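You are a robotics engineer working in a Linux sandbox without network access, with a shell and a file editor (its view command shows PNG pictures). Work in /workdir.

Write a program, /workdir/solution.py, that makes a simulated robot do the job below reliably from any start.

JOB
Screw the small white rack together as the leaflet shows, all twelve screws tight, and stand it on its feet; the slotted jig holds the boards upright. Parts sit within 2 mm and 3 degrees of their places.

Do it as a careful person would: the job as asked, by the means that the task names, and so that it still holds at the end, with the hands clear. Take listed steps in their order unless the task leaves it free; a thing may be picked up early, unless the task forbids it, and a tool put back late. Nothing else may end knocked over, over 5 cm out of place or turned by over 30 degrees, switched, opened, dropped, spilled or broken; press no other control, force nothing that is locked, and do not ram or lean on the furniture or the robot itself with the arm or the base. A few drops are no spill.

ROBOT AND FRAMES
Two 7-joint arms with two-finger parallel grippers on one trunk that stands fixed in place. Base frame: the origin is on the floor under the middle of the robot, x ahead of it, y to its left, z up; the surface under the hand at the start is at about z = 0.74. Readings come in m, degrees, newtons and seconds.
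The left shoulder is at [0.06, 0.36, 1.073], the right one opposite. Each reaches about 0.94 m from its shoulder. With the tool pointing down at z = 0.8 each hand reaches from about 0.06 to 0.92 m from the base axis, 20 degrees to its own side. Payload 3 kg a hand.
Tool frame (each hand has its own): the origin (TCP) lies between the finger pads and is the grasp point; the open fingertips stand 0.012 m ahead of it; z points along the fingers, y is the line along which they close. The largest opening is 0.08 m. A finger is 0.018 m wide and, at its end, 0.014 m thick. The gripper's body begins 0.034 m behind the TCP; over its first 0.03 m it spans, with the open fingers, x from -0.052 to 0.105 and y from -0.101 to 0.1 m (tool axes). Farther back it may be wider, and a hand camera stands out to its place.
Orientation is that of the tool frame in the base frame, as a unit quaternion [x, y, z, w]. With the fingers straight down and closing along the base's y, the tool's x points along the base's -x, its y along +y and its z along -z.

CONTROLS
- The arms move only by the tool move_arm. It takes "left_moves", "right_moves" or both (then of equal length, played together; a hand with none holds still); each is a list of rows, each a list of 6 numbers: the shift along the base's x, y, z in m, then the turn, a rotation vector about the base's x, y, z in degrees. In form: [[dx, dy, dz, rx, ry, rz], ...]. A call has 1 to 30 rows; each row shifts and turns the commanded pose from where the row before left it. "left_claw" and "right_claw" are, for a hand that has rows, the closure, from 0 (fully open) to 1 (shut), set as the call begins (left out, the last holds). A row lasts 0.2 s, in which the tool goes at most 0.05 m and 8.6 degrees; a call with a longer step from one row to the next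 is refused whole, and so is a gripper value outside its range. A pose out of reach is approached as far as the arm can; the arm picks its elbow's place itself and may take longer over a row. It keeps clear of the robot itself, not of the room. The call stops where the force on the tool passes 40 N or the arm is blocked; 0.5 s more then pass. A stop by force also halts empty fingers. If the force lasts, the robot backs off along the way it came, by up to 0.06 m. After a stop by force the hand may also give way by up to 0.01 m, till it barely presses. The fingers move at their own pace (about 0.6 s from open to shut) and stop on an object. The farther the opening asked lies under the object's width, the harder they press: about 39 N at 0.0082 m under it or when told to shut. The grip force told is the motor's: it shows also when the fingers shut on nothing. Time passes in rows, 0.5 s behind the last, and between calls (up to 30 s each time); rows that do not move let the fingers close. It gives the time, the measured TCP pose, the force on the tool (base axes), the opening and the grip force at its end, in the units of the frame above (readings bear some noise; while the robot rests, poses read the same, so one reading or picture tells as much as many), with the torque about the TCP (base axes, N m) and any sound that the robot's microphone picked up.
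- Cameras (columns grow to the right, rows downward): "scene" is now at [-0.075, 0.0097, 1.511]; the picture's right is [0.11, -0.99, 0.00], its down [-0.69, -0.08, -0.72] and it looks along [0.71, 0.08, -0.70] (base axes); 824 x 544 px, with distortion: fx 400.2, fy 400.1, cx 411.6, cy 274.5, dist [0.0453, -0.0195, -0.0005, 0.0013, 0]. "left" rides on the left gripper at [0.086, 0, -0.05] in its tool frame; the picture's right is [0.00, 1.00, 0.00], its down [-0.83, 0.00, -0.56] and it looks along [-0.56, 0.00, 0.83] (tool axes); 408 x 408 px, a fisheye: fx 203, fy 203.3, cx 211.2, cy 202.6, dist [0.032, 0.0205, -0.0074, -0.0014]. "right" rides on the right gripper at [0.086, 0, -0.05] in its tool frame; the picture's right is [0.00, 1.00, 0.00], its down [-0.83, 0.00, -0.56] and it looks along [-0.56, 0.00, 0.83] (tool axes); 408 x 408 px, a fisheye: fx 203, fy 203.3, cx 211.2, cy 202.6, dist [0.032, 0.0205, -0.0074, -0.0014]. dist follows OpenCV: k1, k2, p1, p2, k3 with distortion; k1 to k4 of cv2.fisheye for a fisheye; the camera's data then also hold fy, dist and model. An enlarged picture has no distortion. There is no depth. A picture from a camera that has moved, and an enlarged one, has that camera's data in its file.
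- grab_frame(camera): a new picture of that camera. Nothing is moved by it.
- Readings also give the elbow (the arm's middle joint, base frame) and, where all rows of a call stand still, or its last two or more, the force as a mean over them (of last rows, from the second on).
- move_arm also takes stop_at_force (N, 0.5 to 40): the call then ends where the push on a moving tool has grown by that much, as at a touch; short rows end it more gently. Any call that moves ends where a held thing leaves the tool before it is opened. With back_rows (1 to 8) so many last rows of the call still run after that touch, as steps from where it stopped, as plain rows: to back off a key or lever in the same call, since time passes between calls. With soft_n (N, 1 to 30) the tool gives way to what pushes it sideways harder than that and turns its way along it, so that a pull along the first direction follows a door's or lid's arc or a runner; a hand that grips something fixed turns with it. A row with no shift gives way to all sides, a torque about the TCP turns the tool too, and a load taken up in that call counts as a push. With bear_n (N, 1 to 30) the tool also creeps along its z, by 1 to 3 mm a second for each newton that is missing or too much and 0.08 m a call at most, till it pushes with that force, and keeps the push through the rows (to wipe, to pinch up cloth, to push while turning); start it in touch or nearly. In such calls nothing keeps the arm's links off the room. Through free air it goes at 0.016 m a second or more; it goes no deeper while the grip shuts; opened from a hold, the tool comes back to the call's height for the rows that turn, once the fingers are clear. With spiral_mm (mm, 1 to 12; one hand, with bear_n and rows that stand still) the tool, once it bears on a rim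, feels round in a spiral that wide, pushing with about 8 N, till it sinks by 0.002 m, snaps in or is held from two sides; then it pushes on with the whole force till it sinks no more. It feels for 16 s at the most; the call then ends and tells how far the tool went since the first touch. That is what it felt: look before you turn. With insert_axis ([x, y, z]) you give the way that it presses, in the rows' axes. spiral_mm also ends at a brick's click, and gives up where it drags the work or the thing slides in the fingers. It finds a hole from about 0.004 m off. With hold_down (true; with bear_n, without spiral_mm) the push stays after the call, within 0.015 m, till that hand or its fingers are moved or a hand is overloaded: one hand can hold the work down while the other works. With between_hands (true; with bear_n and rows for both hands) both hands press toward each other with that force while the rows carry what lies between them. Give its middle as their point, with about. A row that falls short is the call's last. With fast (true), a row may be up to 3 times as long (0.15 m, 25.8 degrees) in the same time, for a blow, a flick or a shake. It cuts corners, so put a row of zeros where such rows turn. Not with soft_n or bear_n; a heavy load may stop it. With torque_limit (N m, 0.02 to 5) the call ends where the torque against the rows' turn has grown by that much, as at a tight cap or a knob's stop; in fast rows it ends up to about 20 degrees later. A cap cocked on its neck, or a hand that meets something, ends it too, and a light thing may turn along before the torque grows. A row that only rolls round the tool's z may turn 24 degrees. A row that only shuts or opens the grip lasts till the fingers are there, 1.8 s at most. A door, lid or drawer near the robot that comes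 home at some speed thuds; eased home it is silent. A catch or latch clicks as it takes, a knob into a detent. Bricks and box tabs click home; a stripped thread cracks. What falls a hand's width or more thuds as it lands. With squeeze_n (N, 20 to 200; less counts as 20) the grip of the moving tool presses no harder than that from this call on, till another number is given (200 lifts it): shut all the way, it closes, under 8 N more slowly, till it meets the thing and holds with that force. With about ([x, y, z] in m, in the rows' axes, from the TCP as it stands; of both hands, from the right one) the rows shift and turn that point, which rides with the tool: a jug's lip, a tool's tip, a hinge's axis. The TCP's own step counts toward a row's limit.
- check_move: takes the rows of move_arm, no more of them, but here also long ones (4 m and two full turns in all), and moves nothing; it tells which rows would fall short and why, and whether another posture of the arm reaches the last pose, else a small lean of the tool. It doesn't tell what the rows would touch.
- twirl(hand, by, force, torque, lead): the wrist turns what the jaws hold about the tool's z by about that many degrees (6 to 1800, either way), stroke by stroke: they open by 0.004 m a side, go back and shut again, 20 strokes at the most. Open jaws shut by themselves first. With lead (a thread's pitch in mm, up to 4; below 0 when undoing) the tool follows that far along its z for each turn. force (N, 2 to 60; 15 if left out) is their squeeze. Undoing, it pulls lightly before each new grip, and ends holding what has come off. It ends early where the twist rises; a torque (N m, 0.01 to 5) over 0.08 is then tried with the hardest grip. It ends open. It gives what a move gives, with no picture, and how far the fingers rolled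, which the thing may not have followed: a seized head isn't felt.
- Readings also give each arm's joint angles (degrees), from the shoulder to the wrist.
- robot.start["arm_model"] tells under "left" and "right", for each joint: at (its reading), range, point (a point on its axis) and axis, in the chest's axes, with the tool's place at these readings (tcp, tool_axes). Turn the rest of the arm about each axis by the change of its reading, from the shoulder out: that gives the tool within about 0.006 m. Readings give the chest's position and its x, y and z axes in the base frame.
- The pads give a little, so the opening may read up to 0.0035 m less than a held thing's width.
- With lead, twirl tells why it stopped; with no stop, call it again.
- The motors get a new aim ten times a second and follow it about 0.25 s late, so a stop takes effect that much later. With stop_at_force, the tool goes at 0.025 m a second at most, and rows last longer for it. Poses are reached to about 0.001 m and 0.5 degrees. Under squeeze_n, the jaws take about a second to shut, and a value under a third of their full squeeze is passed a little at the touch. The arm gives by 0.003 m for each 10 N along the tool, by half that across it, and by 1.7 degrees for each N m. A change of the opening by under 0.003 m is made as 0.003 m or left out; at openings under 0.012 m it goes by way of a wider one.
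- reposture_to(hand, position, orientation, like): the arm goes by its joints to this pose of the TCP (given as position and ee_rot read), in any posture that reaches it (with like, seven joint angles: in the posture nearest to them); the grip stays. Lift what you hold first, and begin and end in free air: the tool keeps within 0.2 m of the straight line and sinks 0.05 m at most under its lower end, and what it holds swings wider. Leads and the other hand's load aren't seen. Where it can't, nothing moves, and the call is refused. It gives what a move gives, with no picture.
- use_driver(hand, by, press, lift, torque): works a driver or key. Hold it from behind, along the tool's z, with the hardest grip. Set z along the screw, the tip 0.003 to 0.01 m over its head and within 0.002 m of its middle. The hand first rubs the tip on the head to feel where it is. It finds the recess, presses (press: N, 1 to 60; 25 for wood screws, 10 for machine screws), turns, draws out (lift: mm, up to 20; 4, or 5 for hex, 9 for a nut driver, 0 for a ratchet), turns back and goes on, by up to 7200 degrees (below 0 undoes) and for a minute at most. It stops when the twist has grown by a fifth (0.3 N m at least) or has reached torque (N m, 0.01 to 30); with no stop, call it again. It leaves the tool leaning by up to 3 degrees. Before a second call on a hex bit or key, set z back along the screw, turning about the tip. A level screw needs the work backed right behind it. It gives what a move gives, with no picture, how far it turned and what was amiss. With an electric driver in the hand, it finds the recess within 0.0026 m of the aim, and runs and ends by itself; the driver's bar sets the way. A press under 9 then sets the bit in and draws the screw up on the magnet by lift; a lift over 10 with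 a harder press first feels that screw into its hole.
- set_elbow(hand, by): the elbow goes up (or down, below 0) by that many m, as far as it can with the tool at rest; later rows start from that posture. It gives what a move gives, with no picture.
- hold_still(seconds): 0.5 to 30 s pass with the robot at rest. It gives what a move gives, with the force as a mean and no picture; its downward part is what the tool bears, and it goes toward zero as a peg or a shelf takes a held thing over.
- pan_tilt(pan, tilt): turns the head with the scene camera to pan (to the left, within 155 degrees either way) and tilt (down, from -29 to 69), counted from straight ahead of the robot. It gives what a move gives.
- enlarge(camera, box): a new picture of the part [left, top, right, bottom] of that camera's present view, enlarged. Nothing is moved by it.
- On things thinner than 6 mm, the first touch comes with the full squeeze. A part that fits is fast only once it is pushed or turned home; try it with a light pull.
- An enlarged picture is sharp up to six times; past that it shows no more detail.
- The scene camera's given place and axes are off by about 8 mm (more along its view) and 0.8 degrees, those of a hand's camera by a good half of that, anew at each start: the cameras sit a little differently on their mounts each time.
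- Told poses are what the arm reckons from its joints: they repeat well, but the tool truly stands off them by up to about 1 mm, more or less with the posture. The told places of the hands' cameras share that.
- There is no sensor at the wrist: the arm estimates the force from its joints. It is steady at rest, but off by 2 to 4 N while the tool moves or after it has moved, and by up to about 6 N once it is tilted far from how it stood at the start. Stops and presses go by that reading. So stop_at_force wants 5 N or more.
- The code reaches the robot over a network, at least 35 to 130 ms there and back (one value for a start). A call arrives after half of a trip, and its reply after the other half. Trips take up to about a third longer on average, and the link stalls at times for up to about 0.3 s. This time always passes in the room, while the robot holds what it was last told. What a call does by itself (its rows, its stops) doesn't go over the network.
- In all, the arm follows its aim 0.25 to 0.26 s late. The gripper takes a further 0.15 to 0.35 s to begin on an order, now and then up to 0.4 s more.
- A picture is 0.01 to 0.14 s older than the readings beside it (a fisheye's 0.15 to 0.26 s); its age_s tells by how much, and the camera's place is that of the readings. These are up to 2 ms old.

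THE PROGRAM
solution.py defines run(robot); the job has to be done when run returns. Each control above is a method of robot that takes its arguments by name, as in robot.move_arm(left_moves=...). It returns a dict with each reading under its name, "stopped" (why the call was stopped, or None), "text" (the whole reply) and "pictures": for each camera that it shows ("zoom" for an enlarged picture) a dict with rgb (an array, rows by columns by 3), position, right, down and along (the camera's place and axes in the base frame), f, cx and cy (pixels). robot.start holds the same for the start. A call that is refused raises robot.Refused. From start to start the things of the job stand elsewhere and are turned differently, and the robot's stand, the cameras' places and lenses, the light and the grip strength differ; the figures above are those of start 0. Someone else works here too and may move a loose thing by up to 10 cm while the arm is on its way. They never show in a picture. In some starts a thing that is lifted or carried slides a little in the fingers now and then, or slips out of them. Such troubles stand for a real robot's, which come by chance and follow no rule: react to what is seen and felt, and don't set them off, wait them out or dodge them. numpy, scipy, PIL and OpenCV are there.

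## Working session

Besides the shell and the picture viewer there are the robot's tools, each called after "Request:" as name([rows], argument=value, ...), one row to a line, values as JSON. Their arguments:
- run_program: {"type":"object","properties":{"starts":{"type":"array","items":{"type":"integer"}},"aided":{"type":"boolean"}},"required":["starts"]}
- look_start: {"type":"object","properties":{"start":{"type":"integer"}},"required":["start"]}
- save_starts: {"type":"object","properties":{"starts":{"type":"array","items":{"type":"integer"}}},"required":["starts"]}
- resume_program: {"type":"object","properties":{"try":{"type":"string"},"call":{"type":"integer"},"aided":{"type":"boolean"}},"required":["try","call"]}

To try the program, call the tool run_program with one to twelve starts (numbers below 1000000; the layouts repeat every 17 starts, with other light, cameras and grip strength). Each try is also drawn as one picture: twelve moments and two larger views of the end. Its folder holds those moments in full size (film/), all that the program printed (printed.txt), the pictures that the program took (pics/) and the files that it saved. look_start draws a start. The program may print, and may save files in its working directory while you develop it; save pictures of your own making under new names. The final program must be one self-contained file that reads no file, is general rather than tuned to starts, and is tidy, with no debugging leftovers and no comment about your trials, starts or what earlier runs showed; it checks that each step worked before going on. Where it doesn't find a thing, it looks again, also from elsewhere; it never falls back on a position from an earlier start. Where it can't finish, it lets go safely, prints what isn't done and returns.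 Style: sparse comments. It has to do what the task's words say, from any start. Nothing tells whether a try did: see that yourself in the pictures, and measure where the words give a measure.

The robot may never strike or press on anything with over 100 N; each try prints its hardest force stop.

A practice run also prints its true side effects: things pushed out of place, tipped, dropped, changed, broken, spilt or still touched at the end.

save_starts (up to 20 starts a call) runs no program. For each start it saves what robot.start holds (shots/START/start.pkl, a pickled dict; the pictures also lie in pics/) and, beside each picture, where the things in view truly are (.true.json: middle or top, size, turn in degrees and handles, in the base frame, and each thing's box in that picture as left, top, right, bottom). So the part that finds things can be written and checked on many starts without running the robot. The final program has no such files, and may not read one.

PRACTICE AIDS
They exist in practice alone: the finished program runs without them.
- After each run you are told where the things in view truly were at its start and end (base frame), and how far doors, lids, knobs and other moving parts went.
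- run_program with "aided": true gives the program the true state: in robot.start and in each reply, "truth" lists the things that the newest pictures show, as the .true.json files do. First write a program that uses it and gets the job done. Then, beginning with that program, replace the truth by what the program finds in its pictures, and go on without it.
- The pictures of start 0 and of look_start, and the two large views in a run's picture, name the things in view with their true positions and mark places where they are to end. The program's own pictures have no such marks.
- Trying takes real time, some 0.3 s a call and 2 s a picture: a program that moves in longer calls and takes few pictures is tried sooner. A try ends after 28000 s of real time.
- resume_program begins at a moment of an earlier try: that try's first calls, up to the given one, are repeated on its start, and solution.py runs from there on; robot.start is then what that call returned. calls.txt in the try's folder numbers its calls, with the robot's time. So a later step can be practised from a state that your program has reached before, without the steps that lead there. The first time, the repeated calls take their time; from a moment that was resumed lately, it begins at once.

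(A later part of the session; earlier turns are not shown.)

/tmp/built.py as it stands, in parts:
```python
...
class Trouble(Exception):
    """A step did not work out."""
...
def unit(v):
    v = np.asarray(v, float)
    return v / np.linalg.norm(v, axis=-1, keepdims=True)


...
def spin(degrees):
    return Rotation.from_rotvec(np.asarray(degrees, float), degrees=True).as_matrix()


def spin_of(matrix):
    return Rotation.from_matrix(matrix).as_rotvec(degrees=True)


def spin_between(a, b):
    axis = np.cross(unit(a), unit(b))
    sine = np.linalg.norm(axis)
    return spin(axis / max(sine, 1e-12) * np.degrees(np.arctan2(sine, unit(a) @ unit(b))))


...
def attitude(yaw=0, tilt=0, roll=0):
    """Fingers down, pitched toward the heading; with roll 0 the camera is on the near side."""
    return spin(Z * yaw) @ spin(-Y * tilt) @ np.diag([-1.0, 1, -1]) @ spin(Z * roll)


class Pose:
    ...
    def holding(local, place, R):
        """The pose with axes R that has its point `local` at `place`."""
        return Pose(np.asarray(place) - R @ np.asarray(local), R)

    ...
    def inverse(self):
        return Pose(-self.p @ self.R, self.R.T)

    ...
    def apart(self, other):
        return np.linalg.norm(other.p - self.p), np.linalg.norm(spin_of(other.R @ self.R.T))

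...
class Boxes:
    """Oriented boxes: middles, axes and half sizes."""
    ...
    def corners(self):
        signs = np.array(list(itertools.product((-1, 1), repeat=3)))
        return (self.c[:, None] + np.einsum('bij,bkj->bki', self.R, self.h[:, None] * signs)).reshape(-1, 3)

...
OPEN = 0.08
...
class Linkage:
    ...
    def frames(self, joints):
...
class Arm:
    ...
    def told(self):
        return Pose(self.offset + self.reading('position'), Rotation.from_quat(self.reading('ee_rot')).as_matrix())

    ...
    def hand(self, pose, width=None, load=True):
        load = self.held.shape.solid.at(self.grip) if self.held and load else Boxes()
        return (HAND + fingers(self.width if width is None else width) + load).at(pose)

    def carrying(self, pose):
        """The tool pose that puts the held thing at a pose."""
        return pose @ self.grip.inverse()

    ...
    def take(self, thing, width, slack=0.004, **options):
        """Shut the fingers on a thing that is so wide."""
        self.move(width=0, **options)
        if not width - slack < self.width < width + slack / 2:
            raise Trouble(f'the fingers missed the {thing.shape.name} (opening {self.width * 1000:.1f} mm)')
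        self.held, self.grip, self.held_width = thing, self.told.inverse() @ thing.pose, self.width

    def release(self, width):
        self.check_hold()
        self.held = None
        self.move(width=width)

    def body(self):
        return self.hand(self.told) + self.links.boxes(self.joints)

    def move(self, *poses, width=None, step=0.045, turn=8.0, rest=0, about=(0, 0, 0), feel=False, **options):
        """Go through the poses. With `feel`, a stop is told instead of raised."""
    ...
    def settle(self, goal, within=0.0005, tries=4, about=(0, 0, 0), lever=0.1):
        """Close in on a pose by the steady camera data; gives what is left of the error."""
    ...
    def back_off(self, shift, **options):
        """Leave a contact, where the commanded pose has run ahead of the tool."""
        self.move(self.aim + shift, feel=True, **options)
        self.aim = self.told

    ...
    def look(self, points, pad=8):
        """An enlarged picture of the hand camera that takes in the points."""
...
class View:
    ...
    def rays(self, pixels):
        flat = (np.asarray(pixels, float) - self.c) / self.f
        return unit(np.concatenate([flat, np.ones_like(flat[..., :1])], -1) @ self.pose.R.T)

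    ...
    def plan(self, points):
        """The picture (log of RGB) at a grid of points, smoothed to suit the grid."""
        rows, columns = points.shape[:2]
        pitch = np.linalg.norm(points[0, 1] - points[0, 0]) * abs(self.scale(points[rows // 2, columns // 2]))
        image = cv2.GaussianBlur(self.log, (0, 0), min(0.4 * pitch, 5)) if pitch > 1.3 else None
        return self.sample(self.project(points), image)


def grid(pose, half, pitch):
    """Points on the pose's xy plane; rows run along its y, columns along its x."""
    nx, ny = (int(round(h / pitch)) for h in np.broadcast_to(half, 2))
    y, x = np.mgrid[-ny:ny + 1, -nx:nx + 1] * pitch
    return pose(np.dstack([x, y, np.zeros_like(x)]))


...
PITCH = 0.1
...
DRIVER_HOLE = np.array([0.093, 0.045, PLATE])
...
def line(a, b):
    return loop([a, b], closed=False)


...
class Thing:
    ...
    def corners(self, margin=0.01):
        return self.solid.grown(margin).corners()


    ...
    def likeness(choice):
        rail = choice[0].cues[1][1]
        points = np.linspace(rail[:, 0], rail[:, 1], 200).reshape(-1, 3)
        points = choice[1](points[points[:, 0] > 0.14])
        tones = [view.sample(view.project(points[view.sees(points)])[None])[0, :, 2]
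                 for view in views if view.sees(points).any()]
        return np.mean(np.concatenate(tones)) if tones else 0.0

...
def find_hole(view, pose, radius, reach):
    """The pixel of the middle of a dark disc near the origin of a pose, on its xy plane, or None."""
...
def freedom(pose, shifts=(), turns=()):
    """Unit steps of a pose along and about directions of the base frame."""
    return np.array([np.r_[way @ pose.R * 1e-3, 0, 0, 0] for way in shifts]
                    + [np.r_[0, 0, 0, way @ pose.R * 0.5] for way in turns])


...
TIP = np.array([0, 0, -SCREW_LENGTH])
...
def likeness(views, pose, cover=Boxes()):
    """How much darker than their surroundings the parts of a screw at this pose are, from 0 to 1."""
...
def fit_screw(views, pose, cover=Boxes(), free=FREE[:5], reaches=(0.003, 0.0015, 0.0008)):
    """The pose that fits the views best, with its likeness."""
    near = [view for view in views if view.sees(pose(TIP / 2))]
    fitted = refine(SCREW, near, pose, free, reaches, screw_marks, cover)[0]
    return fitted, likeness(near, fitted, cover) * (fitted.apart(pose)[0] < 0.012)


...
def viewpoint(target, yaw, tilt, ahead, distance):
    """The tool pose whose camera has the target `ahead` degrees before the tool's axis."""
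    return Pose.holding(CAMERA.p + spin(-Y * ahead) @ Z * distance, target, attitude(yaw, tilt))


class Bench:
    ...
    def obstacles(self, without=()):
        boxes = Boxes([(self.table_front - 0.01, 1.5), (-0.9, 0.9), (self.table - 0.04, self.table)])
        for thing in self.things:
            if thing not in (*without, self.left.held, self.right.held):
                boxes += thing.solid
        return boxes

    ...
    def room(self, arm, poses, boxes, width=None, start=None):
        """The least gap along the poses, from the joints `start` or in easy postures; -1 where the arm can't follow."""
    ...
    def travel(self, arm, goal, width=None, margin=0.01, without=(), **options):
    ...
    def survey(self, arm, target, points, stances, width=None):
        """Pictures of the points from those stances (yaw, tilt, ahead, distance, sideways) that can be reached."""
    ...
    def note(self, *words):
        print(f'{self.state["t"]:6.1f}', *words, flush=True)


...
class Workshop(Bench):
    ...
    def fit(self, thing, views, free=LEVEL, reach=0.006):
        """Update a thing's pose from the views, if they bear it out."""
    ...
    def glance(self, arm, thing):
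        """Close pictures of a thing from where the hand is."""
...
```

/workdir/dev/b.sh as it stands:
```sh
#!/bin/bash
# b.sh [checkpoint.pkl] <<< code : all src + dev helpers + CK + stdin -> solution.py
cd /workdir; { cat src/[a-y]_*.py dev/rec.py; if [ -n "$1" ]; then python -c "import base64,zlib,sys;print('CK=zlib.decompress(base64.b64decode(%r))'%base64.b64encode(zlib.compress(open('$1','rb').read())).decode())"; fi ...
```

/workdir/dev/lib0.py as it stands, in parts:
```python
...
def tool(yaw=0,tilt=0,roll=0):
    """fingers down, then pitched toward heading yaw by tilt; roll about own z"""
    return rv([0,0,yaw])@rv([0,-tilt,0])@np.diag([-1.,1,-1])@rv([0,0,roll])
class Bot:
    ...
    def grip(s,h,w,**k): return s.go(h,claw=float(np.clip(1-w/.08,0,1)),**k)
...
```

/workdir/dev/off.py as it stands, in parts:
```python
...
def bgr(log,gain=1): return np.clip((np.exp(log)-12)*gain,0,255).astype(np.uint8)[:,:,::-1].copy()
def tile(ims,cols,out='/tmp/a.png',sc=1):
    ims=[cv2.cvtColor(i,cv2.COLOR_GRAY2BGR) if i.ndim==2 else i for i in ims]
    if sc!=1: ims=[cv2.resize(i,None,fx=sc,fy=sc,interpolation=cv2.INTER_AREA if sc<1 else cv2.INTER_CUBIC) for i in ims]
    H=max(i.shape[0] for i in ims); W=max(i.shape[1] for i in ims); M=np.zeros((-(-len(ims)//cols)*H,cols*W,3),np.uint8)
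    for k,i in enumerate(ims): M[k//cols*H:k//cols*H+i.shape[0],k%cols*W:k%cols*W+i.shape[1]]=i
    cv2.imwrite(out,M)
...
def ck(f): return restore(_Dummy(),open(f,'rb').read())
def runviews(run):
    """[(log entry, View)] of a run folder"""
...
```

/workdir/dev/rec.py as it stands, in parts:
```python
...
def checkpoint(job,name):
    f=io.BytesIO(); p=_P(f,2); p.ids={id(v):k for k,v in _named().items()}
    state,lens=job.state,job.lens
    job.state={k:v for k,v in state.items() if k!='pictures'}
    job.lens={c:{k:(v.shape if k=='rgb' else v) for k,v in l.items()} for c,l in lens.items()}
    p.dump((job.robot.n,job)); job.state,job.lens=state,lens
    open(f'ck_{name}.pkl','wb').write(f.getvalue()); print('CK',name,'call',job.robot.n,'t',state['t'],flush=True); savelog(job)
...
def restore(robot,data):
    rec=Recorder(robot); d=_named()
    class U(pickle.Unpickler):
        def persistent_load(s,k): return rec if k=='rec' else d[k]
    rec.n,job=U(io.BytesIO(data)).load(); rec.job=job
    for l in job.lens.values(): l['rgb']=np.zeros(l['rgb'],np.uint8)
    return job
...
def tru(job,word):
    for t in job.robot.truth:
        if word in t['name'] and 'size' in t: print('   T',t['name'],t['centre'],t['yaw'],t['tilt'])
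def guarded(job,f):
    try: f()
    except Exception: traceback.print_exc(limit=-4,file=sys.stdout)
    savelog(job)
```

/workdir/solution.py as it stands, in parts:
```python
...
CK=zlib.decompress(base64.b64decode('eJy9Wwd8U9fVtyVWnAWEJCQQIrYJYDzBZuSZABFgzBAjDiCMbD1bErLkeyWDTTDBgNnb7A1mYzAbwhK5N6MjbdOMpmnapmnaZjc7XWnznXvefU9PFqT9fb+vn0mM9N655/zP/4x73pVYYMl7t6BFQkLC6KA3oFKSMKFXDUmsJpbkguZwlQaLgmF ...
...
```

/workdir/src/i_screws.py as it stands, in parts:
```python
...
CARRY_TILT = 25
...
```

View /workdir/start0/pics/000_scene.png

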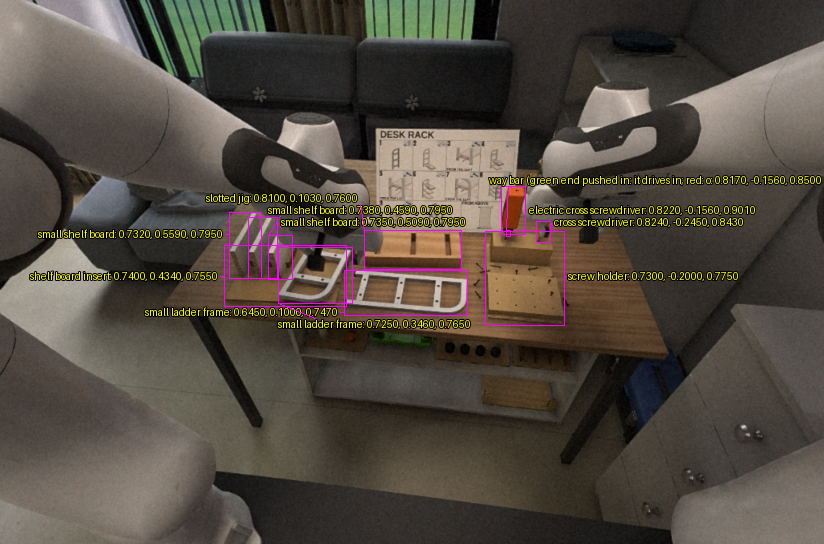

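View /workdir/runs/023_start18/film.png

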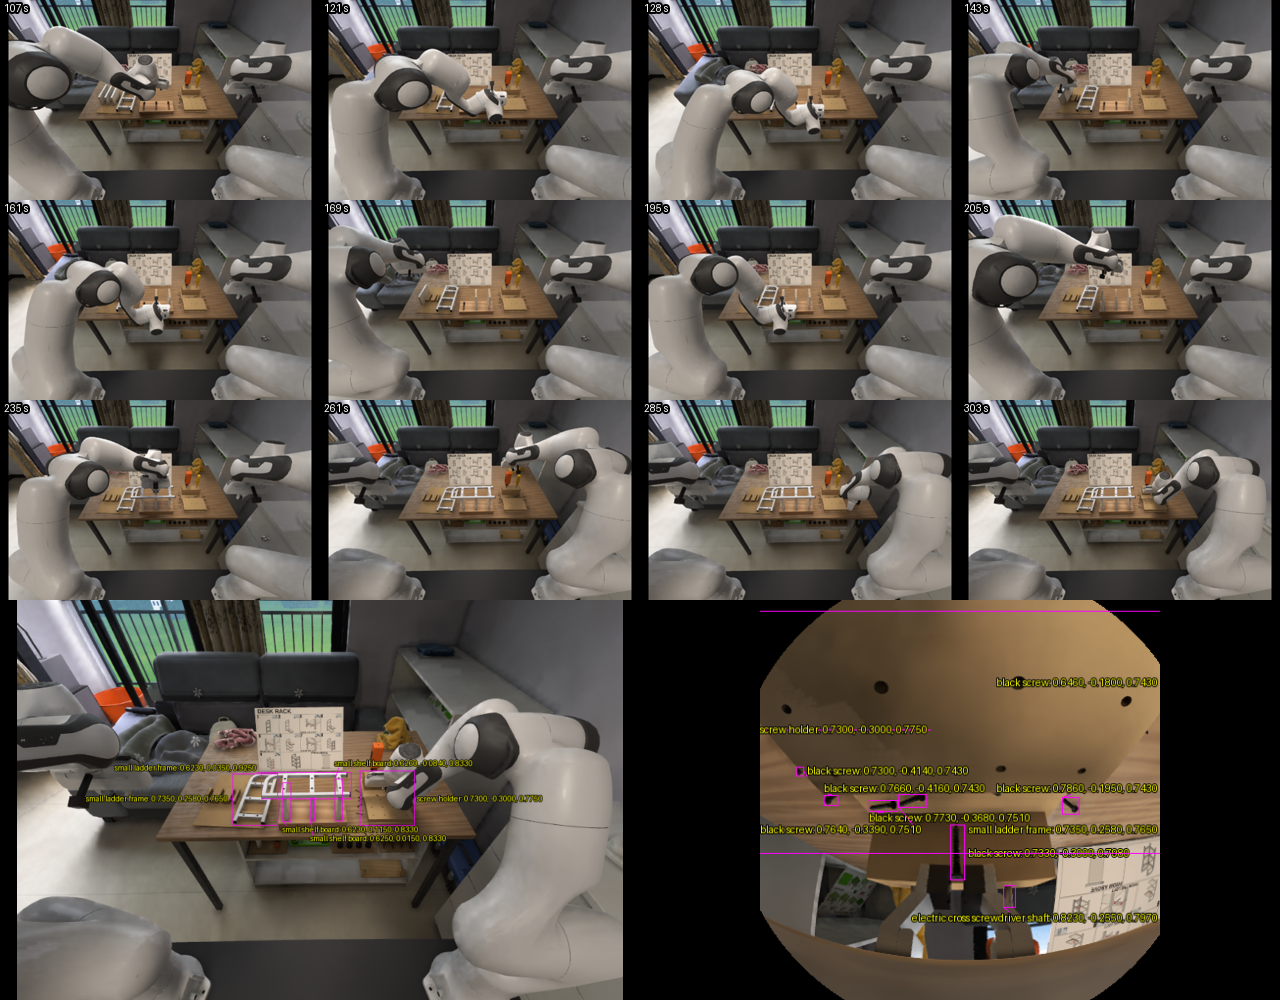

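```bash
cd /workdir; cat runs/023_start18/printed.txt | tail -40; tail -12 runs/023_start18/solution.py | cut -c1-300; tail -25 runs/023_start18/calls.txt | cut -c1-200
```

```text
 263.0 fit holder True 1808 0.66 [ 0.7281 -0.2988  0.7389] [ 0.    0.   -0.09]
CK scan call 248 t 263.0
[([0.725, -0.428], None), ([0.624, -0.425], np.float64(0.0)), ([0.638, -0.192], None), ([0.742, -0.191], None), ([0.684, -0.179], None), ([0.766, -0.353], None), ([0.753, -0.327], None), ([0.794, -0.182], None), ([0.772, -0.428], np.float64(5.0)), ([0.733, -0.209], None), ([0.734, -0.286], None), ([0.77, -0.368], None), ([0.729, -0.293], None), ([0.703, -0.197], None)]
 263.0 pinch 0.0 [[-0.0006, 0.0, 0.0081], [0.0293, 0.0, 0.0102]] 0.013
 285.0 hover 0.8724193572998047 [ 0.4328 -1.0081  0.    ] 0.013
 289.2 down [0.5314 0.5448 0.2253]
 290.9 width 0.0065
0.0065
CK pivot call 264 t 302.6
    savelog(job)
CK=zlib.decompress(base64.b64decode('eJy9Wwd8U9fVtyVWnAWEJCQQIrYJYDzBZuSZABFgzBAjDiCMbD1bErLkeyWDTTDBgNnb7A1mYzAbwhK5N6MjbdOMpmnapmnaZjc7XWnznXvefU9PFqT9fb+vn0mM9N655/zP/4x73pVYYMl7t6BFQkLC6KA3oFKSMKFXDUmsJpbkguZwlQaLgmFiLbCK12oxaTYBL4fCrrBKmleTFskFLfF9sLxcdZOWYwuawduwWhkmrQoorAoPtKVn5qRkJfnVknBheTD
def run(robot):
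    j=restore(robot,CK); j.__class__=Fitter; L,R=j.left,j.right
    def go():
        j.shelves.pose=j.frames[0].pose-Z*THICK
        j.park(L); j.robot.tag='scan'; j.scan_holder(); checkpoint(j,'scan')
        P=[(j.plan_pinch(s),s) for s in j.screws]; print([(s.pose.p[:2].round(3).tolist(),p and round(p[0],1)) for p,s in P])
        j.robot.tag='pick'
        s=min((p for p in P if p[0]),key=lambda p:p[0][0])[1]
        j.pinch(s); j.pivot(); print(R.width); checkpoint(j,'pivot')
    guarded(j,go)
240 260.8 s enlarge
241 260.9 s enlarge
242 260.9 s enlarge
243 263.0 s move_arm
244 263.0 s enlarge
245 263.1 s enlarge
246 263.2 s enlarge
247 263.3 s enlarge
248 263.4 s enlarge
249 285.0 s move_arm
250 285.1 s enlarge
251 286.4 s move_arm
252 286.5 s enlarge
253 287.7 s move_arm
254 287.8 s enlarge
255 289.2 s move_arm
256 289.3 s enlarge
257 290.9 s move_arm
258 292.4 s move_arm
259 292.5 s enlarge
260 296.6 s move_arm
261 297.7 s move_arm
262 301.0 s move_arm
263 302.6 s move_arm
264 302.6 s enlarge
```

```bash
cd /workdir; for r in 008 009 010 011; do echo "== $r"; grep -l "driver" runs/${r}_start0/solution.py; awk '/^def run/,0' runs/${r}_start0/solution.py | cut -c1-220 | head -50; done 2>/dev/null | head -150
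```

```text
== 008
def run(robot):
    b=Bot(robot); log=[]
    def shot(h,P,half,yaw,tilt,d):
        R=tool(yaw,tilt); b.go(h,aim(R,P,d),R)
        r0=b.call('hold_still',seconds=.5); z=b.zoom_at(h,P,half)
        log.append((h,z['pictures']['zoom']))
    shot('right',[.666,-.31,.743],34,0,-25,.16)
    shot('right',[.666,-.31,.743],34,-60,-10,.16)
    b.go('right',[.55,-.4,1.0],tool())
    shot('left',[.645,.121,.754],50,0,-25,.16)
    shot('left',[.617,.121,.754],20,0,-25,.16)
    shot('left',[.617,.121,.754],20,0,10,.16)
    shot('left',[.645,-.02,.754],75,-20,-10,.2)
    shot('left',[.645,.23,.754],75,0,-20,.2)
    shot('left',[.81,.103,.78],125,-10,15,.25)
    shot('left',[.81,.103,.78],50,-15,15,.17)
    shot('left',[.81,.103,.78],50,-60,10,.17)
    b.go('left',[.6,.3,1.0],tool())
    shot('left',[.735,.346,.77],140,0,-10,.25)
    b.go('left',[.6,.5,1.0],tool())
    shot('left',[.735,.509,.84],110,0,-10,.22)
    shot('left',[.65,.509,.795],70,0,35,.19)
    shot('left',[.65,.509,.82],25,0,35,.17)
    b.go('left',[.6,.5,1.0],tool())
    b.go('right',[.5,-.4,1.1],tool())
    b.pic('scene')
    b.zoom('scene',[215,200,360,320])
    pickle.dump(log,open('log.pkl','wb'))
== 009
def run(robot):
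    b=Bot(robot)
    H=np.array([.6531,-.3147,.744]); T=np.array([.6818,-.3064,.742]); d=unit((T-H)*[1,1,0])
    R=tool(np.degrees(np.arctan2(d[1],d[0])),22)
    c=H+d*.006; c[2]=.7405; p=c-R@[.009,0,.012]
    b.go('right',p+[0,0,.10],R,claw=1-.014/.08)
    b.go('right',p+[0,0,.01]); fine(b,'right',p+[0,0,.01],R,3)
    b.zoom_at('right',c,34)
    b.by('right',[0,0,-.008],step=.004); fine(b,'right',p+[0,0,.002],R,1)
    for k in range(6):
        b.by('right',[0,0,-.0007]); r=b.call('hold_still',seconds=.5); q=tcp(b,'right')[0]; print('   z',(q-p)*1000,r['right_ft_force'])
    b.by('right',[0,0,.0015]); print('   z',(tcp(b,'right')[0]-p)*1000)
    b.zoom_at('right',c,34)
    b.grip('right',0); b.zoom_at('right',c,34)
    b.by('right',[0,0,.03],step=.01); b.zoom_at('right',c+[0,0,.03],34)
    b.go('right',[.6,-.3,.95])
    P=np.array([.64,-.05,.95]); Rp=tool(15,68,180)
    b.post('right',P,Rp,best('right',P,Rp,[10,30,10,115,-140,35,-25]))
    b.zoom_at('right',P+Rp@[0,0,.012],34)
    Rl=tool(-75,40); b.go('left',aim(Rl,P,.2),Rl)
    b.zoom_at('left',P,34); b.zoom_at('left',P+[-.05,0,0],100); r=b.zoom_at('scene',P,45); show_truth(r,'black')
== 010
def run(robot):
    b=Bot(robot)
    H=np.array([.6531,-.3147,.744]); T=np.array([.6818,-.3064,.742]); d=unit((T-H)*[1,1,0])
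    R=tool(np.degrees(np.arctan2(d[1],d[0])),0)
    c=H+d*.000; c[2]=.7407; p=c-R@[0,0,.012]
    b.go('right',p+[0,0,.06],R,claw=1-.016/.08)
    b.go('right',p+[0,0,.012],step=.02); fine(b,'right',p+[0,0,.012],R,2)
    b.zoom_at('right',c,34)
    b.by('right',[0,0,-.012],step=.004); fine(b,'right',p,R,1)
    b.zoom_at('right',c,34)
    b.grip('right',0,squeeze_n=20); b.zoom_at('right',c,34)
    b.by('right',[0,0,.06],step=.02); b.zoom_at('right',c+[0,0,.06],34)
    g=np.array([0,0,.0089])
    def at(P,R): return np.array(P)-R@g
    X=.5925
    R1=tool(0,-35)
    b.go('right',at([X-.032,-.25,.81],R1),R1)
    b.go('right',at([X-.032,-.25,.775],R1),R1,step=.012)
    r=b.zoom_at('scene',[X,-.25,.775],45); show_truth(r,'screw')
    r=b.call('hold_still',seconds=.5); print(r['right_ft_force'])
    for x,z in((.022,.777),(.014,.785),(.002,.79)):
        b.go('right',at([X-x,-.25,z],R1),R1,step=.004)
        r=b.zoom_at('right',[X-x,-.25,z],45); show_truth(r,'screw')
    for t in(-15,5,25):
        R1=tool(0,t); b.go('right',at([X-.002,-.25,.79],R1),R1,ang=5)
        r=b.zoom_at('right',[X,-.25,.78],45); show_truth(r,'screw')
    b.by('right',[-.01,0,.03])
    r=b.zoom_at('right',[X-.01,-.25,.805],45); show_truth(r,'screw')
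    r=b.zoom_at('scene',[X,-.25,.775],45)
== 011
def run(robot):
    b=Bot(robot); log=[]
    def quiet(f,*a,**k):
        with contextlib.redirect_stdout(io.StringIO()): return f(*a,**k)
    quiet(b.go,'left',[.42,.55,1.05])
    # small steps
    quiet(b.go,'right',[.7,-.05,1.0],tool(20,25))
    b.call('hold_still',seconds=1); p0,R0=tcp(b,'right'); c=np.zeros(3)
    for d in [(.3,0,0)]*4+[(-.3,0,0)]*4+[(0,.3,0)]*4+[(0,-.3,0)]*4+[(0,0,.3)]*3+[(0,0,-.3)]*3+[(5,0,0),(-5,0,0),(0,5,0),(0,-5,0),(0,0,20),(0,0,-20)]:
        c+=d; b.call('move_arm',right_moves=[[d[0]/1000,d[1]/1000,d[2]/1000,0,0,0],[0]*6,[0]*6]); p,R=tcp(b,'right')
        print(c,((p-p0)*1000).round(2),Rot.from_matrix(R@R0.T).as_rotvec(degrees=True).round(2))
    # hand pictures from the scene camera
    b.call('pan_tilt',pan=-10,tilt=35); b.pic('scene')
    P=np.array([.55,-.12,1.0])
    for R in(tool(0,0),tool(0,-40),tool(90,0),rv([0,-35,0])@tool(90,0),tool(180,0)):
        quiet(b.go,'right',P,R,claw=.8); b.call('hold_still',seconds=.5)
        q,Q=tcp(b,'right'); z=b.zoom_at('scene',q+Q@[0,0,-.1],110)['pictures']['zoom']; log.append(('scene',z,q,Q,b.last['right_joint angles']))
    quiet(b.go,'right',P,tool(90,0)); quiet(b.go,'right',[.6,-.12,1.05],tool(0,0))
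    for R in(tool(0,0),tool(90,0)):
        quiet(b.go,'right',None,R); Rl=tool(-90,56); 
        quiet(b.go,'left',[.58,.25,1.10],Rl); b.call('hold_still',seconds=.5)
        q,Q=tcp(b,'right'); z=b.zoom_at('left',q+Q@[0,0,-.07],85)['pictures']['zoom']; log.append(('left',z,q,Q,b.last['right_joint angles']))
    pickle.dump(log,open('log.pkl','wb'))
```

```bash
cd /workdir; cat >> src/i_screws.py <<'EOF'

    def check_screw(self):
        """Measure how the upright screw hangs in the fingers; gives its likeness."""
        arm = self.right
        view = arm.look(arm.held.corners(0.008))
        pose = view.tool @ arm.grip
        across = view.tool.R[:, 1]
        free = freedom(pose, [across * 0.3, Z], [np.cross(across, Z), across * 0.5])
        pose, score = fit_screw([view], pose, arm.hand(view.tool, load=False), free)
        self.note('in hand', round(score, 2), (pose.p - (view.tool @ arm.grip).p) * 1e3, spin_of(pose.R @ (view.tool @ arm.grip).R.T), pose(TIP / 2))
        if score > 0.5:
            arm.grip = view.tool.inverse() @ pose
        return score

    def drop(self, hole, yaw, depth):
        """Lower the upright screw into a hole and let it go."""
        arm = self.right
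        screw, R = arm.held, attitude(yaw, CARRY_TILT)
        self.travel(arm, Pose.holding(arm.grip(TIP), hole + Z * 0.022, R), margin=0.005, rest=2)
        self.check_screw()
        tip = arm.grip(TIP)
        arm.move(Pose.holding(tip, hole + Z * 0.006, R), step=0.01, rest=2)
        self.note('settled', arm.settle(Pose.holding(tip, hole + Z * 0.003, R), 0.0006, 2, about=tip, lever=0.01))
        arm.look(screw.corners(0.008)); tru(self, 'black')
        stopped = arm.move(arm.aim - Z * (depth + 0.003), step=0.003, feel=True, stop_at_force=6)
        self.note('in', stopped, (arm.told(tip) - hole) * 1e3, arm.force)
        arm.look(screw.corners(0.008)); tru(self, 'black')
        arm.release(0.016)
        arm.back_off(Z * 0.03, step=0.012)
        arm.look(screw.corners(0.012)); tru(self, 'black')
EOF
cat >> dev/rec.py <<'EOF'
def trn(job,word,near,r=0.03):
    for t in job.robot.truth:
        if word in t['name'] and 'size' in t and np.linalg.norm(np.array(t['centre'])-near)<r: print('   T',t['name'],t['centre'],'tilt',t['tilt'])
EOF
sed -i "s/tru(self, 'black')/trn(self, 'black', hole)/" src/i_screws.py
dev/b.sh runs/023_start18/ck_pivot.pkl <<'EOF'
def run(robot):
    j=restore(robot,CK); j.__class__=Fitter; L,R=j.left,j.right
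    def go():
        f=j.frames[0]
        v=j.survey(R,f.pose.p,f.corners(),[(0,15,10,0.22,0)])
        j.fit(f,j.glance(R,f)); tru(j,'ladder'); tru(j,'board')
        h=f.pose([-PITCH,-0.028,0]); print(h)
        j.robot.tag='drop'
        j.drop(h,10,0.012); checkpoint(j,'drop')
    guarded(j,go)
EOF
```

```text
(no output)
```

Request:
resume_program(try="023_start18", call=264, aided=true)

```text
start 18: the program ran to its end; ended at 315 s after 17 calls; force stops 0; side effects: none; picture: runs/024_start18/film.png
truly, at the start (base frame, m): small ladder frame middle [0.645, 0.0, 0.747], turned -90.0 degrees; small shelf board middle [0.75, 0.464, 0.795], turned -4.0 degrees; small shelf board middle [0.746, 0.415, 0.795], turned -4.0 degrees; small shelf board middle [0.743, 0.365, 0.795], turned -4.0 degrees; small ladder frame middle [0.735, 0.258, 0.765], turned -4.0 degrees; black screw middle [0.646, -0.18, 0.743], turned 124.0 degrees; slotted jig middle [0.787, 0.015, 0.76], turned -91.0 degrees; shelf board insert middle [0.741, 0.34, 0.755], turned -94.0 degrees; screw holder middle [0.73, -0.3, 0.775], turned -90.0 degrees; cross screwdriver middle [0.824, -0.345, 0.843], turned -90.0 degrees; electric cross screwdriver middle [0.822, -0.256, 0.901], turned -90.0 degrees; way bar (green end pushed in: it drives in; red: o middle [0.817, -0.256, 0.85], slid to 0.005 (shut -0.005, open 0.005); electric cross screwdriver shaft middle [0.823, -0.255, 0.797], turned to -0.1 degrees (shut 0.0, open 360.0)
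truly, at the end (base frame, m): small ladder frame middle [0.623, 0.035, 0.925], turned 91.0 degrees; small shelf board middle [0.623, 0.115, 0.833], turned 87.0 degrees; small shelf board middle [0.625, 0.015, 0.833], turned -87.0 degrees; small shelf board middle [0.626, -0.084, 0.833], turned 102.0 degrees; small ladder frame middle [0.735, 0.258, 0.765], turned -4.0 degrees; black screw middle [0.646, -0.18, 0.743], turned 124.0 degrees; black screw middle [0.73, -0.198, 0.746], turned 113.0 degrees; black screw middle [0.757, -0.199, 0.743], turned 30.0 degrees; black screw middle [0.773, -0.368, 0.751], turned 7.0 degrees; black screw middle [0.786, -0.195, 0.743], turned -68.0 degrees; black screw middle [0.697, -0.19, 0.743], turned -104.0 degrees; black screw middle [0.766, -0.416, 0.743], turned 179.0 degrees; black screw middle [0.639, -0.083, 0.935], turned -106.0 degrees; black screw middle [0.747, -0.278, 0.751], turned -20.0 degrees; black screw middle [0.73, -0.414, 0.743], turned 14.0 degrees; black screw middle [0.764, -0.339, 0.751], turned 34.0 degrees
truly, parts that move: way bar (green end pushed in: it drives in; red: o slides from -5 (shut) to 5 (open) mm: 5 at the start, 5 to 5 on the way, 5 at the end; electric cross screwdriver shaft turns from 0 (shut) to 360 (open) degrees: -0.1 at the start, -0.1 to -0.1 on the way, -0.1 at the end; desk fan speed dial turns from 0 (shut) to 120 (open) degrees: 0 at the start, 0 to 0 on the way, 0 at the end
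 305.9 fit first frame True 12 1.0 [0.6221 0.0158 0.9323] [-0.15 -0.07 90.6 ]
   T small ladder frame [0.623, 0.035, 0.925] 91.0 0
   T small ladder frame [0.735, 0.258, 0.765] -4.0 0
   T small shelf board [0.623, 0.115, 0.833] -88.0 90
   T small shelf board [0.625, 0.015, 0.833] -90.0 90
   T small shelf board [0.626, -0.084, 0.833] 91.0 90
[ 0.6511 -0.0839  0.9325]
 308.1 in hand 0.71 [ 0.0152  0.0947 -2.209 ] [-1.0738 -7.815  -0.0648] [ 0.6531 -0.0842  0.9677]
 310.8 settled 0.00046164656090779885
   T black screw [0.648, -0.084, 0.953] tilt 5
 312.9 in stopped in row 6 (right hand): the force on the tool changed by as much as was asked; the commanded pose now lies on the row's line, as far along as the tool got [ 1.1466  0.254  -4.4726] [1.1 1.  1.1]
   T black screw [0.648, -0.084, 0.945] tilt 6
   T black screw [0.639, -0.083, 0.935] tilt 85
CK drop call 281 t 315.1
```

```bash
cd /workdir; cat > /tmp/t.py <<'EOF'
exec(open('dev/off.py').read())
V=runviews('runs/024_start18')
print([(l['tag'],l['n']) for l,v in V])
ims=[bgr(v.log,1.3) for l,v in V if l['tag']=='drop']
tile(ims,3)
EOF
python /tmp/t.py
```

```text
[('', 266), ('', 267), ('', 268), ('', 269), ('drop', 271), ('drop', 273), ('drop', 275), ('drop', 276), ('drop', 278), ('drop', 281)]
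```

View /tmp/a.png

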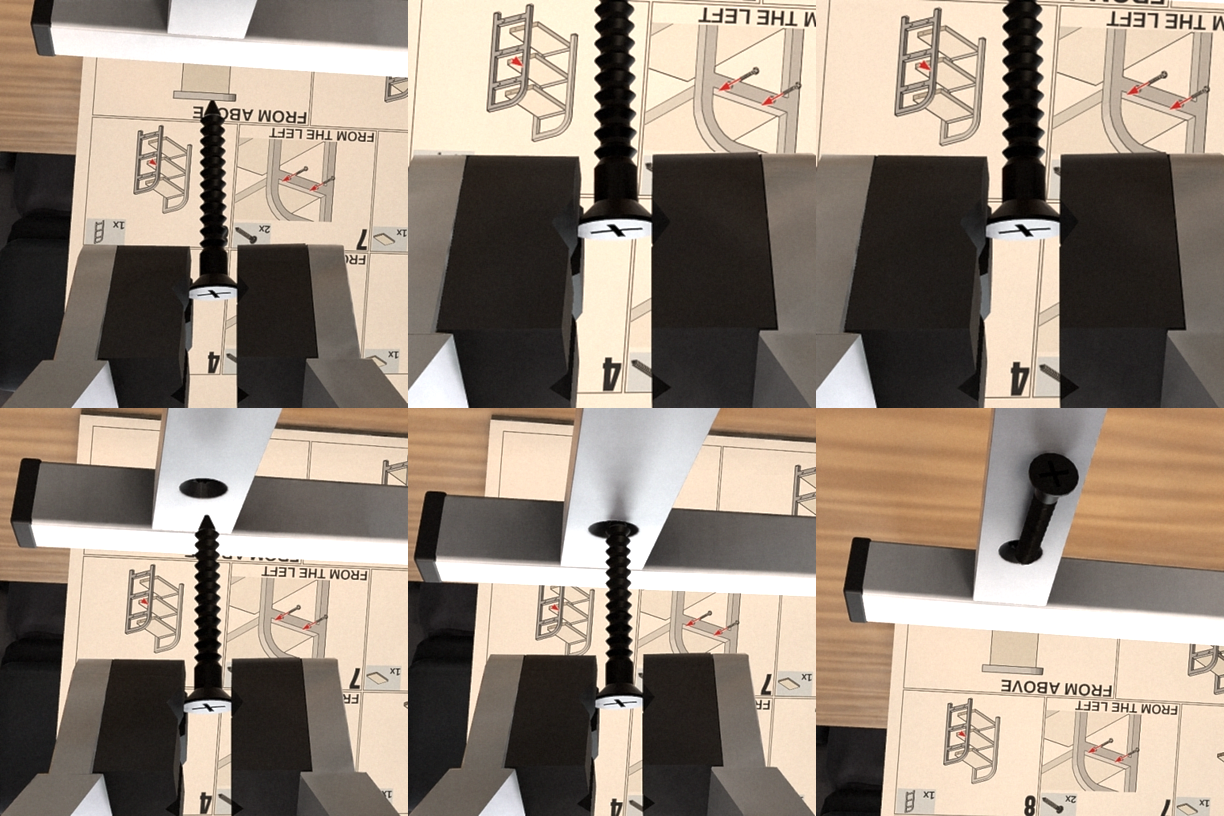

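```bash
cd /workdir; python - <<'EOF'
s=open('src/i_screws.py').read()
s=s[:s.index("    def check_screw(self):")]
s+='''    def watch(self, point):
        """Put the left camera where it sees the point from the side."""
        arm = self.left
        for yaw, tilt, distance in itertools.product((-80, -65), (35, 25, 45), (0.34, 0.42)):
            pose = viewpoint(point, yaw, tilt, 70 - tilt, distance)
            if self.room(arm, [pose], self.obstacles() + self.right.body(), OPEN) > 0.02:
                if arm.aim.apart(pose)[0] > 0.005:
                    self.travel(arm, pose, OPEN, 0.015, rest=2)
                return
        raise Trouble('the left camera cannot get a side view')

    def views_of_hole(self, hole, radius, points):
        """Pictures from both hands, shifted so that they show the hole at its place, and the right one's shift."""
        views = [arm.look(points) for arm in (self.right, self.left)]
        shifts = []
        for view in views:
            pixel = find_hole(view, Pose(hole), radius, 0.006)
            if pixel is None:
                raise Trouble('the hole is not where it was')
            ray = view.rays(pixel)
            shifts.append(np.cross(ray, np.cross(hole - view.pose.p, ray)))
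            view.pose = view.pose + shifts[-1]
        self.note('shifts', np.array(shifts) * 1e3)
        return views, shifts[0]

    def drop(self, hole, radius, yaw, depth):
        """Lower the upright screw into a hole and let it go."""
        arm = self.right
        screw, R = arm.held, attitude(yaw, CARRY_TILT)
        self.watch(hole)
        self.travel(arm, Pose.holding(arm.grip(TIP), hole + Z * 0.02, R), margin=0.005)
        arm.move(arm.aim - Z * 0.012, step=0.008, rest=2)
        views, shift = self.views_of_hole(hole, radius, np.vstack([screw.corners(0.005), hole - Z * 0.008]))
        tool = views[0].tool + shift
        pose, score = fit_screw(views, tool @ arm.grip, arm.hand(tool, load=False), reaches=(0.005, 0.0025, 0.0012, 0.0008))
        self.note('in hand', round(score, 2), (pose.p - (tool @ arm.grip).p) * 1e3, spin_of(pose.R @ (tool @ arm.grip).R.T), pose(TIP / 2))
        trn(self, 'black', hole)
        arm.grip = tool.inverse() @ pose
        tip = arm.grip(TIP)
        R = spin_between(pose.R[:, 2], Z) @ tool.R
        self.note('settled', arm.settle(Pose.holding(tip, hole - shift + Z * 0.003, R), 0.0005, 3, about=tip, lever=0.01))
        arm.look(screw.corners(0.008)); self.left.look(screw.corners(0.008)); trn(self, 'black', hole)
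        stopped = arm.move(arm.aim - Z * (depth + 0.003), step=0.003, feel=True, stop_at_force=7)
        self.note('in', stopped, (arm.told(tip) - hole) * 1e3, arm.force)
        arm.look(screw.corners(0.008)); trn(self, 'black', hole)
        arm.release(0.016)
        arm.back_off(Z * 0.03, step=0.012)
        self.left.look(screw.corners(0.012)); trn(self, 'black', hole)
'''
open('src/i_screws.py','w').write(s)
EOF
dev/b.sh runs/023_start18/ck_pivot.pkl <<'EOF'
def run(robot):
    j=restore(robot,CK); j.__class__=Fitter; L,R=j.left,j.right
    def go():
        f=j.frames[0]
        v=j.survey(R,f.pose.p,f.corners(),[(0,15,10,0.22,0)])
        j.fit(f,j.glance(R,f))
        h=f.pose([-PITCH,-0.028,0]); print(h)
        j.robot.tag='drop'
        j.drop(h,0.0042,10,0.012); checkpoint(j,'drop')
    guarded(j,go)
EOF
```

```text
(no output)
```

Request:
resume_program(try="023_start18", call=264, aided=true)

```text
start 18: the program ran to its end; ended at 318 s after 20 calls; force stops 0; side effects: none; picture: runs/025_start18/film.png
truly, at the start (base frame, m): small ladder frame middle [0.645, 0.0, 0.747], turned -90.0 degrees; small shelf board middle [0.75, 0.464, 0.795], turned -4.0 degrees; small shelf board middle [0.746, 0.415, 0.795], turned -4.0 degrees; small shelf board middle [0.743, 0.365, 0.795], turned -4.0 degrees; small ladder frame middle [0.735, 0.258, 0.765], turned -4.0 degrees; black screw middle [0.646, -0.18, 0.743], turned 124.0 degrees; slotted jig middle [0.787, 0.015, 0.76], turned -91.0 degrees; shelf board insert middle [0.741, 0.34, 0.755], turned -94.0 degrees; screw holder middle [0.73, -0.3, 0.775], turned -90.0 degrees; cross screwdriver middle [0.824, -0.345, 0.843], turned -90.0 degrees; electric cross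 screwdriver middle [0.822, -0.256, 0.901], turned -90.0 degrees; way bar (green end pushed in: it drives in; red: o middle [0.817, -0.256, 0.85], slid to 0.005 (shut -0.005, open 0.005); electric cross screwdriver shaft middle [0.823, -0.255, 0.797], turned to -0.1 degrees (shut 0.0, open 360.0)
truly, at the end (base frame, m): small ladder frame middle [0.623, 0.036, 0.925], turned 91.0 degrees; small shelf board middle [0.623, 0.115, 0.833], turned 93.0 degrees; small shelf board middle [0.625, 0.015, 0.833], turned 92.0 degrees; small shelf board middle [0.626, -0.084, 0.833], turned -88.0 degrees; small ladder frame middle [0.735, 0.258, 0.765], turned -4.0 degrees; black screw middle [0.646, -0.18, 0.743], turned 124.0 degrees; black screw middle [0.73, -0.198, 0.746], turned 113.0 degrees; black screw middle [0.757, -0.199, 0.743], turned 30.0 degrees; black screw middle [0.773, -0.368, 0.751], turned 7.0 degrees; black screw middle [0.786, -0.195, 0.743], turned -68.0 degrees; black screw middle [0.697, -0.19, 0.743], turned -104.0 degrees; black screw middle [0.766, -0.416, 0.743], turned 179.0 degrees; black screw middle [0.652, -0.084, 0.933], turned -158.0 degrees; black screw middle [0.747, -0.278, 0.751], turned -20.0 degrees; black screw middle [0.73, -0.414, 0.743], turned 14.0 degrees; black screw middle [0.764, -0.339, 0.751], turned 34.0 degrees
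truly, parts that move: way bar (green end pushed in: it drives in; red: o slides from -5 (shut) to 5 (open) mm: 5 at the start, 5 to 5 on the way, 5 at the end; electric cross screwdriver shaft turns from 0 (shut) to 360 (open) degrees: -0.1 at the start, -0.1 to -0.1 on the way, -0.1 at the end
 305.9 fit first frame True 12 1.0 [0.622  0.0159 0.9322] [-0.15 -0.07 90.61]
[ 0.6511 -0.0838  0.9324]
 312.3 shifts [[-0.0004 -0.1629 -0.0406]
 [-0.4965 -0.3976  0.8095]]
 312.3 in hand 0.71 [-2.1126 -0.1023 -1.429 ] [-1.0327 -5.7931 -0.0139] [ 0.6508 -0.0836  0.9539]
   T black screw [0.652, -0.084, 0.955] tilt 5
 313.7 settled 0.0004870889676210852
   T black screw [0.652, -0.084, 0.952] tilt 0
 315.7 in None [ -0.0735   0.3812 -11.8936] [ 0.2 -0.1  1.3]
   T black screw [0.652, -0.084, 0.937] tilt 0
   T black screw [0.652, -0.084, 0.933] tilt 4
CK drop call 284 t 318.0
```

```bash
cd /workdir; cat > src/j_driving.py <<'EOF'


# ---------------------------------------------------------------- driving screws

DRIVER_GRIP = Pose((0, 0, 0.198), attitude(0, 35))


class Driller(Fitter):
    """Works the electric driver."""

    def take_driver(self):
        arm, driver = self.right, self.driver
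        driver.pose = self.holder.pose @ Pose(DRIVER_HOLE)
        goal = driver.pose @ DRIVER_GRIP
        self.travel(arm, goal - goal.R[:, 2] * 0.06, width=0.066, rest=2)
        arm.look(driver.corners())
        self.left.look(driver.corners())
        arm.move(goal, step=0.01, stop_at_force=10)
        arm.take(driver, 0.042, squeeze_n=200)
        self.note('driver', arm.width, arm.force)
        arm.move(arm.aim + Z * 0.075, step=0.008, stop_at_force=20)
EOF
dev/b.sh runs/025_start18/ck_drop.pkl <<'EOF'
def run(robot):
    j=restore(robot,CK); j.__class__=Driller; L,R=j.left,j.right
    def go():
        j.robot.tag='driver'
        j.take_driver(); tru(j,'electric')
        f=j.frames[0]; h=f.pose([-PITCH,-0.028,0])
        j.travel(R,R.carrying(Pose(h+Z*0.04,spin(Z*10))))
        R.move(R.aim-Z*0.017,step=0.008,rest=2)
        P=h+Boxes([(-.01,.01),(-.01,.01),(-.005,.05)]).corners()
        R.look(P); L.look(P); R.look(j.driver.corners()); L.look(j.driver.corners()); tru(j,'electric'); trn(j,'black',h)
        checkpoint(j,'bit')
    guarded(j,go)
EOF
```

```text
(no output)
```

Request:
resume_program(try="025_start18", call=284, aided=true)

```text
start 18: the program ran to its end; ended at 334 s after 12 calls; force stops 0; side effects: dr power is still touched; picture: runs/026_start18/film.png
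truly, at the start (base frame, m): small ladder frame middle [0.645, 0.0, 0.747], turned -90.0 degrees; small shelf board middle [0.75, 0.464, 0.795], turned -4.0 degrees; small shelf board middle [0.746, 0.415, 0.795], turned -4.0 degrees; small shelf board middle [0.743, 0.365, 0.795], turned -4.0 degrees; small ladder frame middle [0.735, 0.258, 0.765], turned -4.0 degrees; black screw middle [0.646, -0.18, 0.743], turned 124.0 degrees; slotted jig middle [0.787, 0.015, 0.76], turned -91.0 degrees; shelf board insert middle [0.741, 0.34, 0.755], turned -94.0 degrees; screw holder middle [0.73, -0.3, 0.775], turned -90.0 degrees; cross screwdriver middle [0.824, -0.345, 0.843], turned -90.0 degrees; electric cross screwdriver middle [0.822, -0.256, 0.901], turned -90.0 degrees; way bar (green end pushed in: it drives in; red: o middle [0.817, -0.256, 0.85], slid to 0.005 (shut -0.005, open 0.005); electric cross screwdriver shaft middle [0.823, -0.255, 0.797], turned to -0.1 degrees (shut 0.0, open 360.0)
truly, at the end (base frame, m): small ladder frame middle [0.623, 0.036, 0.925], turned 91.0 degrees; small shelf board middle [0.623, 0.115, 0.833], turned 93.0 degrees; small shelf board middle [0.625, 0.015, 0.833], turned 92.0 degrees; small shelf board middle [0.626, -0.084, 0.833], turned -88.0 degrees; small ladder frame middle [0.735, 0.258, 0.765], turned -4.0 degrees; black screw middle [0.646, -0.18, 0.743], turned 124.0 degrees; black screw middle [0.73, -0.198, 0.746], turned 117.0 degrees; black screw middle [0.74, -0.305, 0.751], turned -110.0 degrees; black screw middle [0.757, -0.199, 0.743], turned 30.0 degrees; black screw middle [0.773, -0.368, 0.751], turned 7.0 degrees; black screw middle [0.786, -0.195, 0.743], turned -68.0 degrees; black screw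 middle [0.697, -0.19, 0.743], turned -104.0 degrees; black screw middle [0.766, -0.416, 0.743], turned 179.0 degrees; black screw middle [0.652, -0.084, 0.933], turned -158.0 degrees; black screw middle [0.746, -0.278, 0.751], turned -20.0 degrees; black screw middle [0.73, -0.414, 0.743], turned 14.0 degrees
truly, parts that move: way bar (green end pushed in: it drives in; red: o slides from -5 (shut) to 5 (open) mm: 5 at the start, 5 to 5 on the way, 5 at the end; electric cross screwdriver shaft turns from 0 (shut) to 360 (open) degrees: -0.1 at the start, -0.1 to -0.1 on the way, -0.1 at the end
 324.9 driver 0.0421 [1.3 0.8 0.9]
   T electric cross screwdriver [0.822, -0.255, 0.976] -90.0 0
   T electric cross screwdriver [0.653, -0.084, 1.109] -80.0 0
   T black screw [0.652, -0.084, 0.933] tilt 4
CK bit call 296 t 333.4
```

```bash
cd /workdir; cat > /tmp/t.py <<'EOF'
exec(open('dev/off.py').read())
V=runviews(sys.argv[1])
ims=[bgr(v.log,1.3) for l,v in V if l['tag'] in sys.argv[2].split(',')]
print(len(ims))
if len(sys.argv)>4: ims=eval('ims[%s]'%sys.argv[4])
tile(ims,int(sys.argv[3]),sc=float(sys.argv[5]) if len(sys.argv)>5 else 1)
EOF
cp /tmp/t.py dev/show.py; python dev/show.py runs/026_start18 driver 3
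```

```text
6
```

View /tmp/a.png

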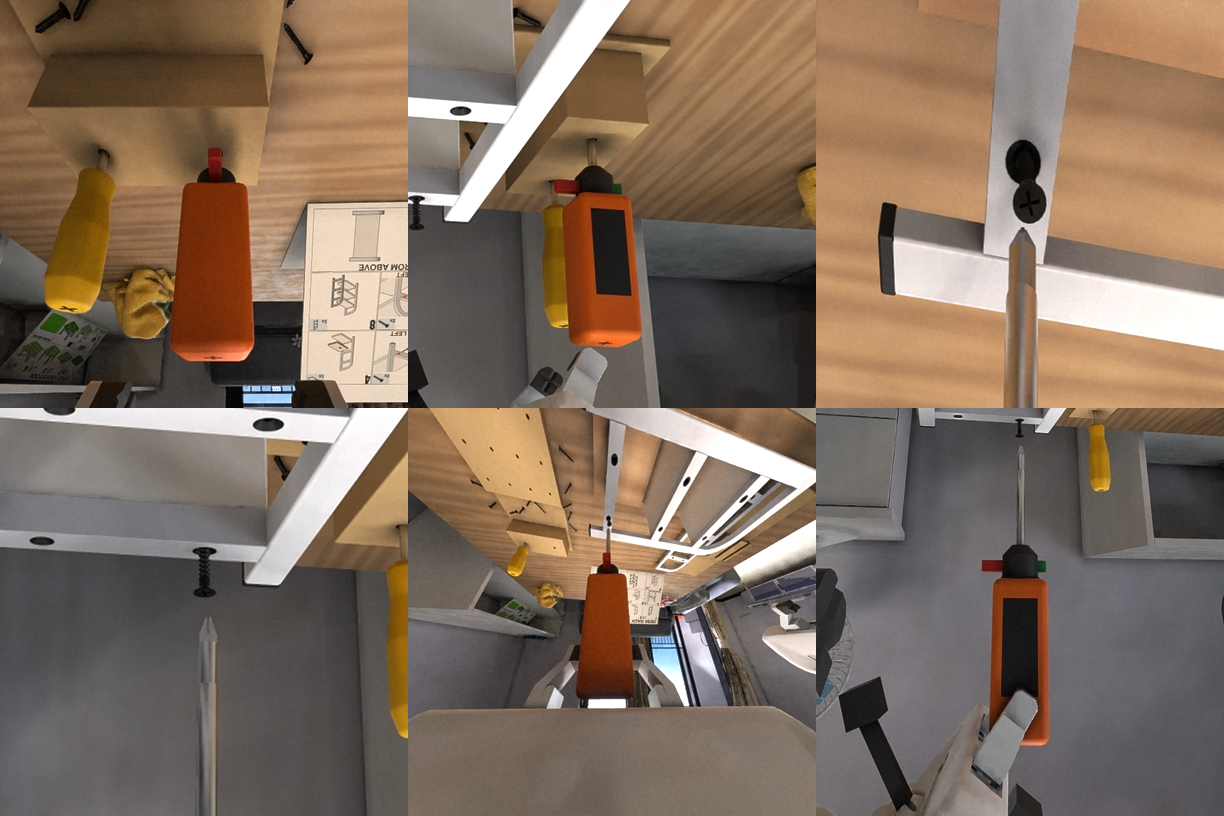

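```bash
cd /workdir; cat > /tmp/t.py <<'EOF'
exec(open('dev/off.py').read())
V=[v for l,v in runviews('runs/026_start18')]
j=ck('runs/026_start18/ck_bit.pkl')
r,l=V[2],V[3]
P=r.tool@j.right.grip
print(P.p,spin_of(P.R))
ims=[]
for v in (r,l,V[5]):
    eye=unit((v.pose.p-P.p)*[1,1,0]); side=np.cross(Z,eye)
    g=grid(Pose(P([0,0,0.04]),np.c_[side,Z,eye]),(0.02,0.065),0.0002)
    im=bgr(v.plan(g),1.5)[::-1].copy()
    for z in range(-20,101,10):
        y=int((0.105-z/1000)/0.0002); cv2.line(im,(0,y),(10,y),(0,255,0)); cv2.putText(im,str(z),(12,y+4),0,.4,(0,255,0))
    for x in(-3,0,3): im[::6,100+x*5]=(0,0,255)
    ims.append(im)
tile(ims,3,sc=1.5)
EOF
python /tmp/t.py
```

```text
[ 0.6514 -0.0837  0.955 ] [-0.0969  0.0119  9.722 ]
```

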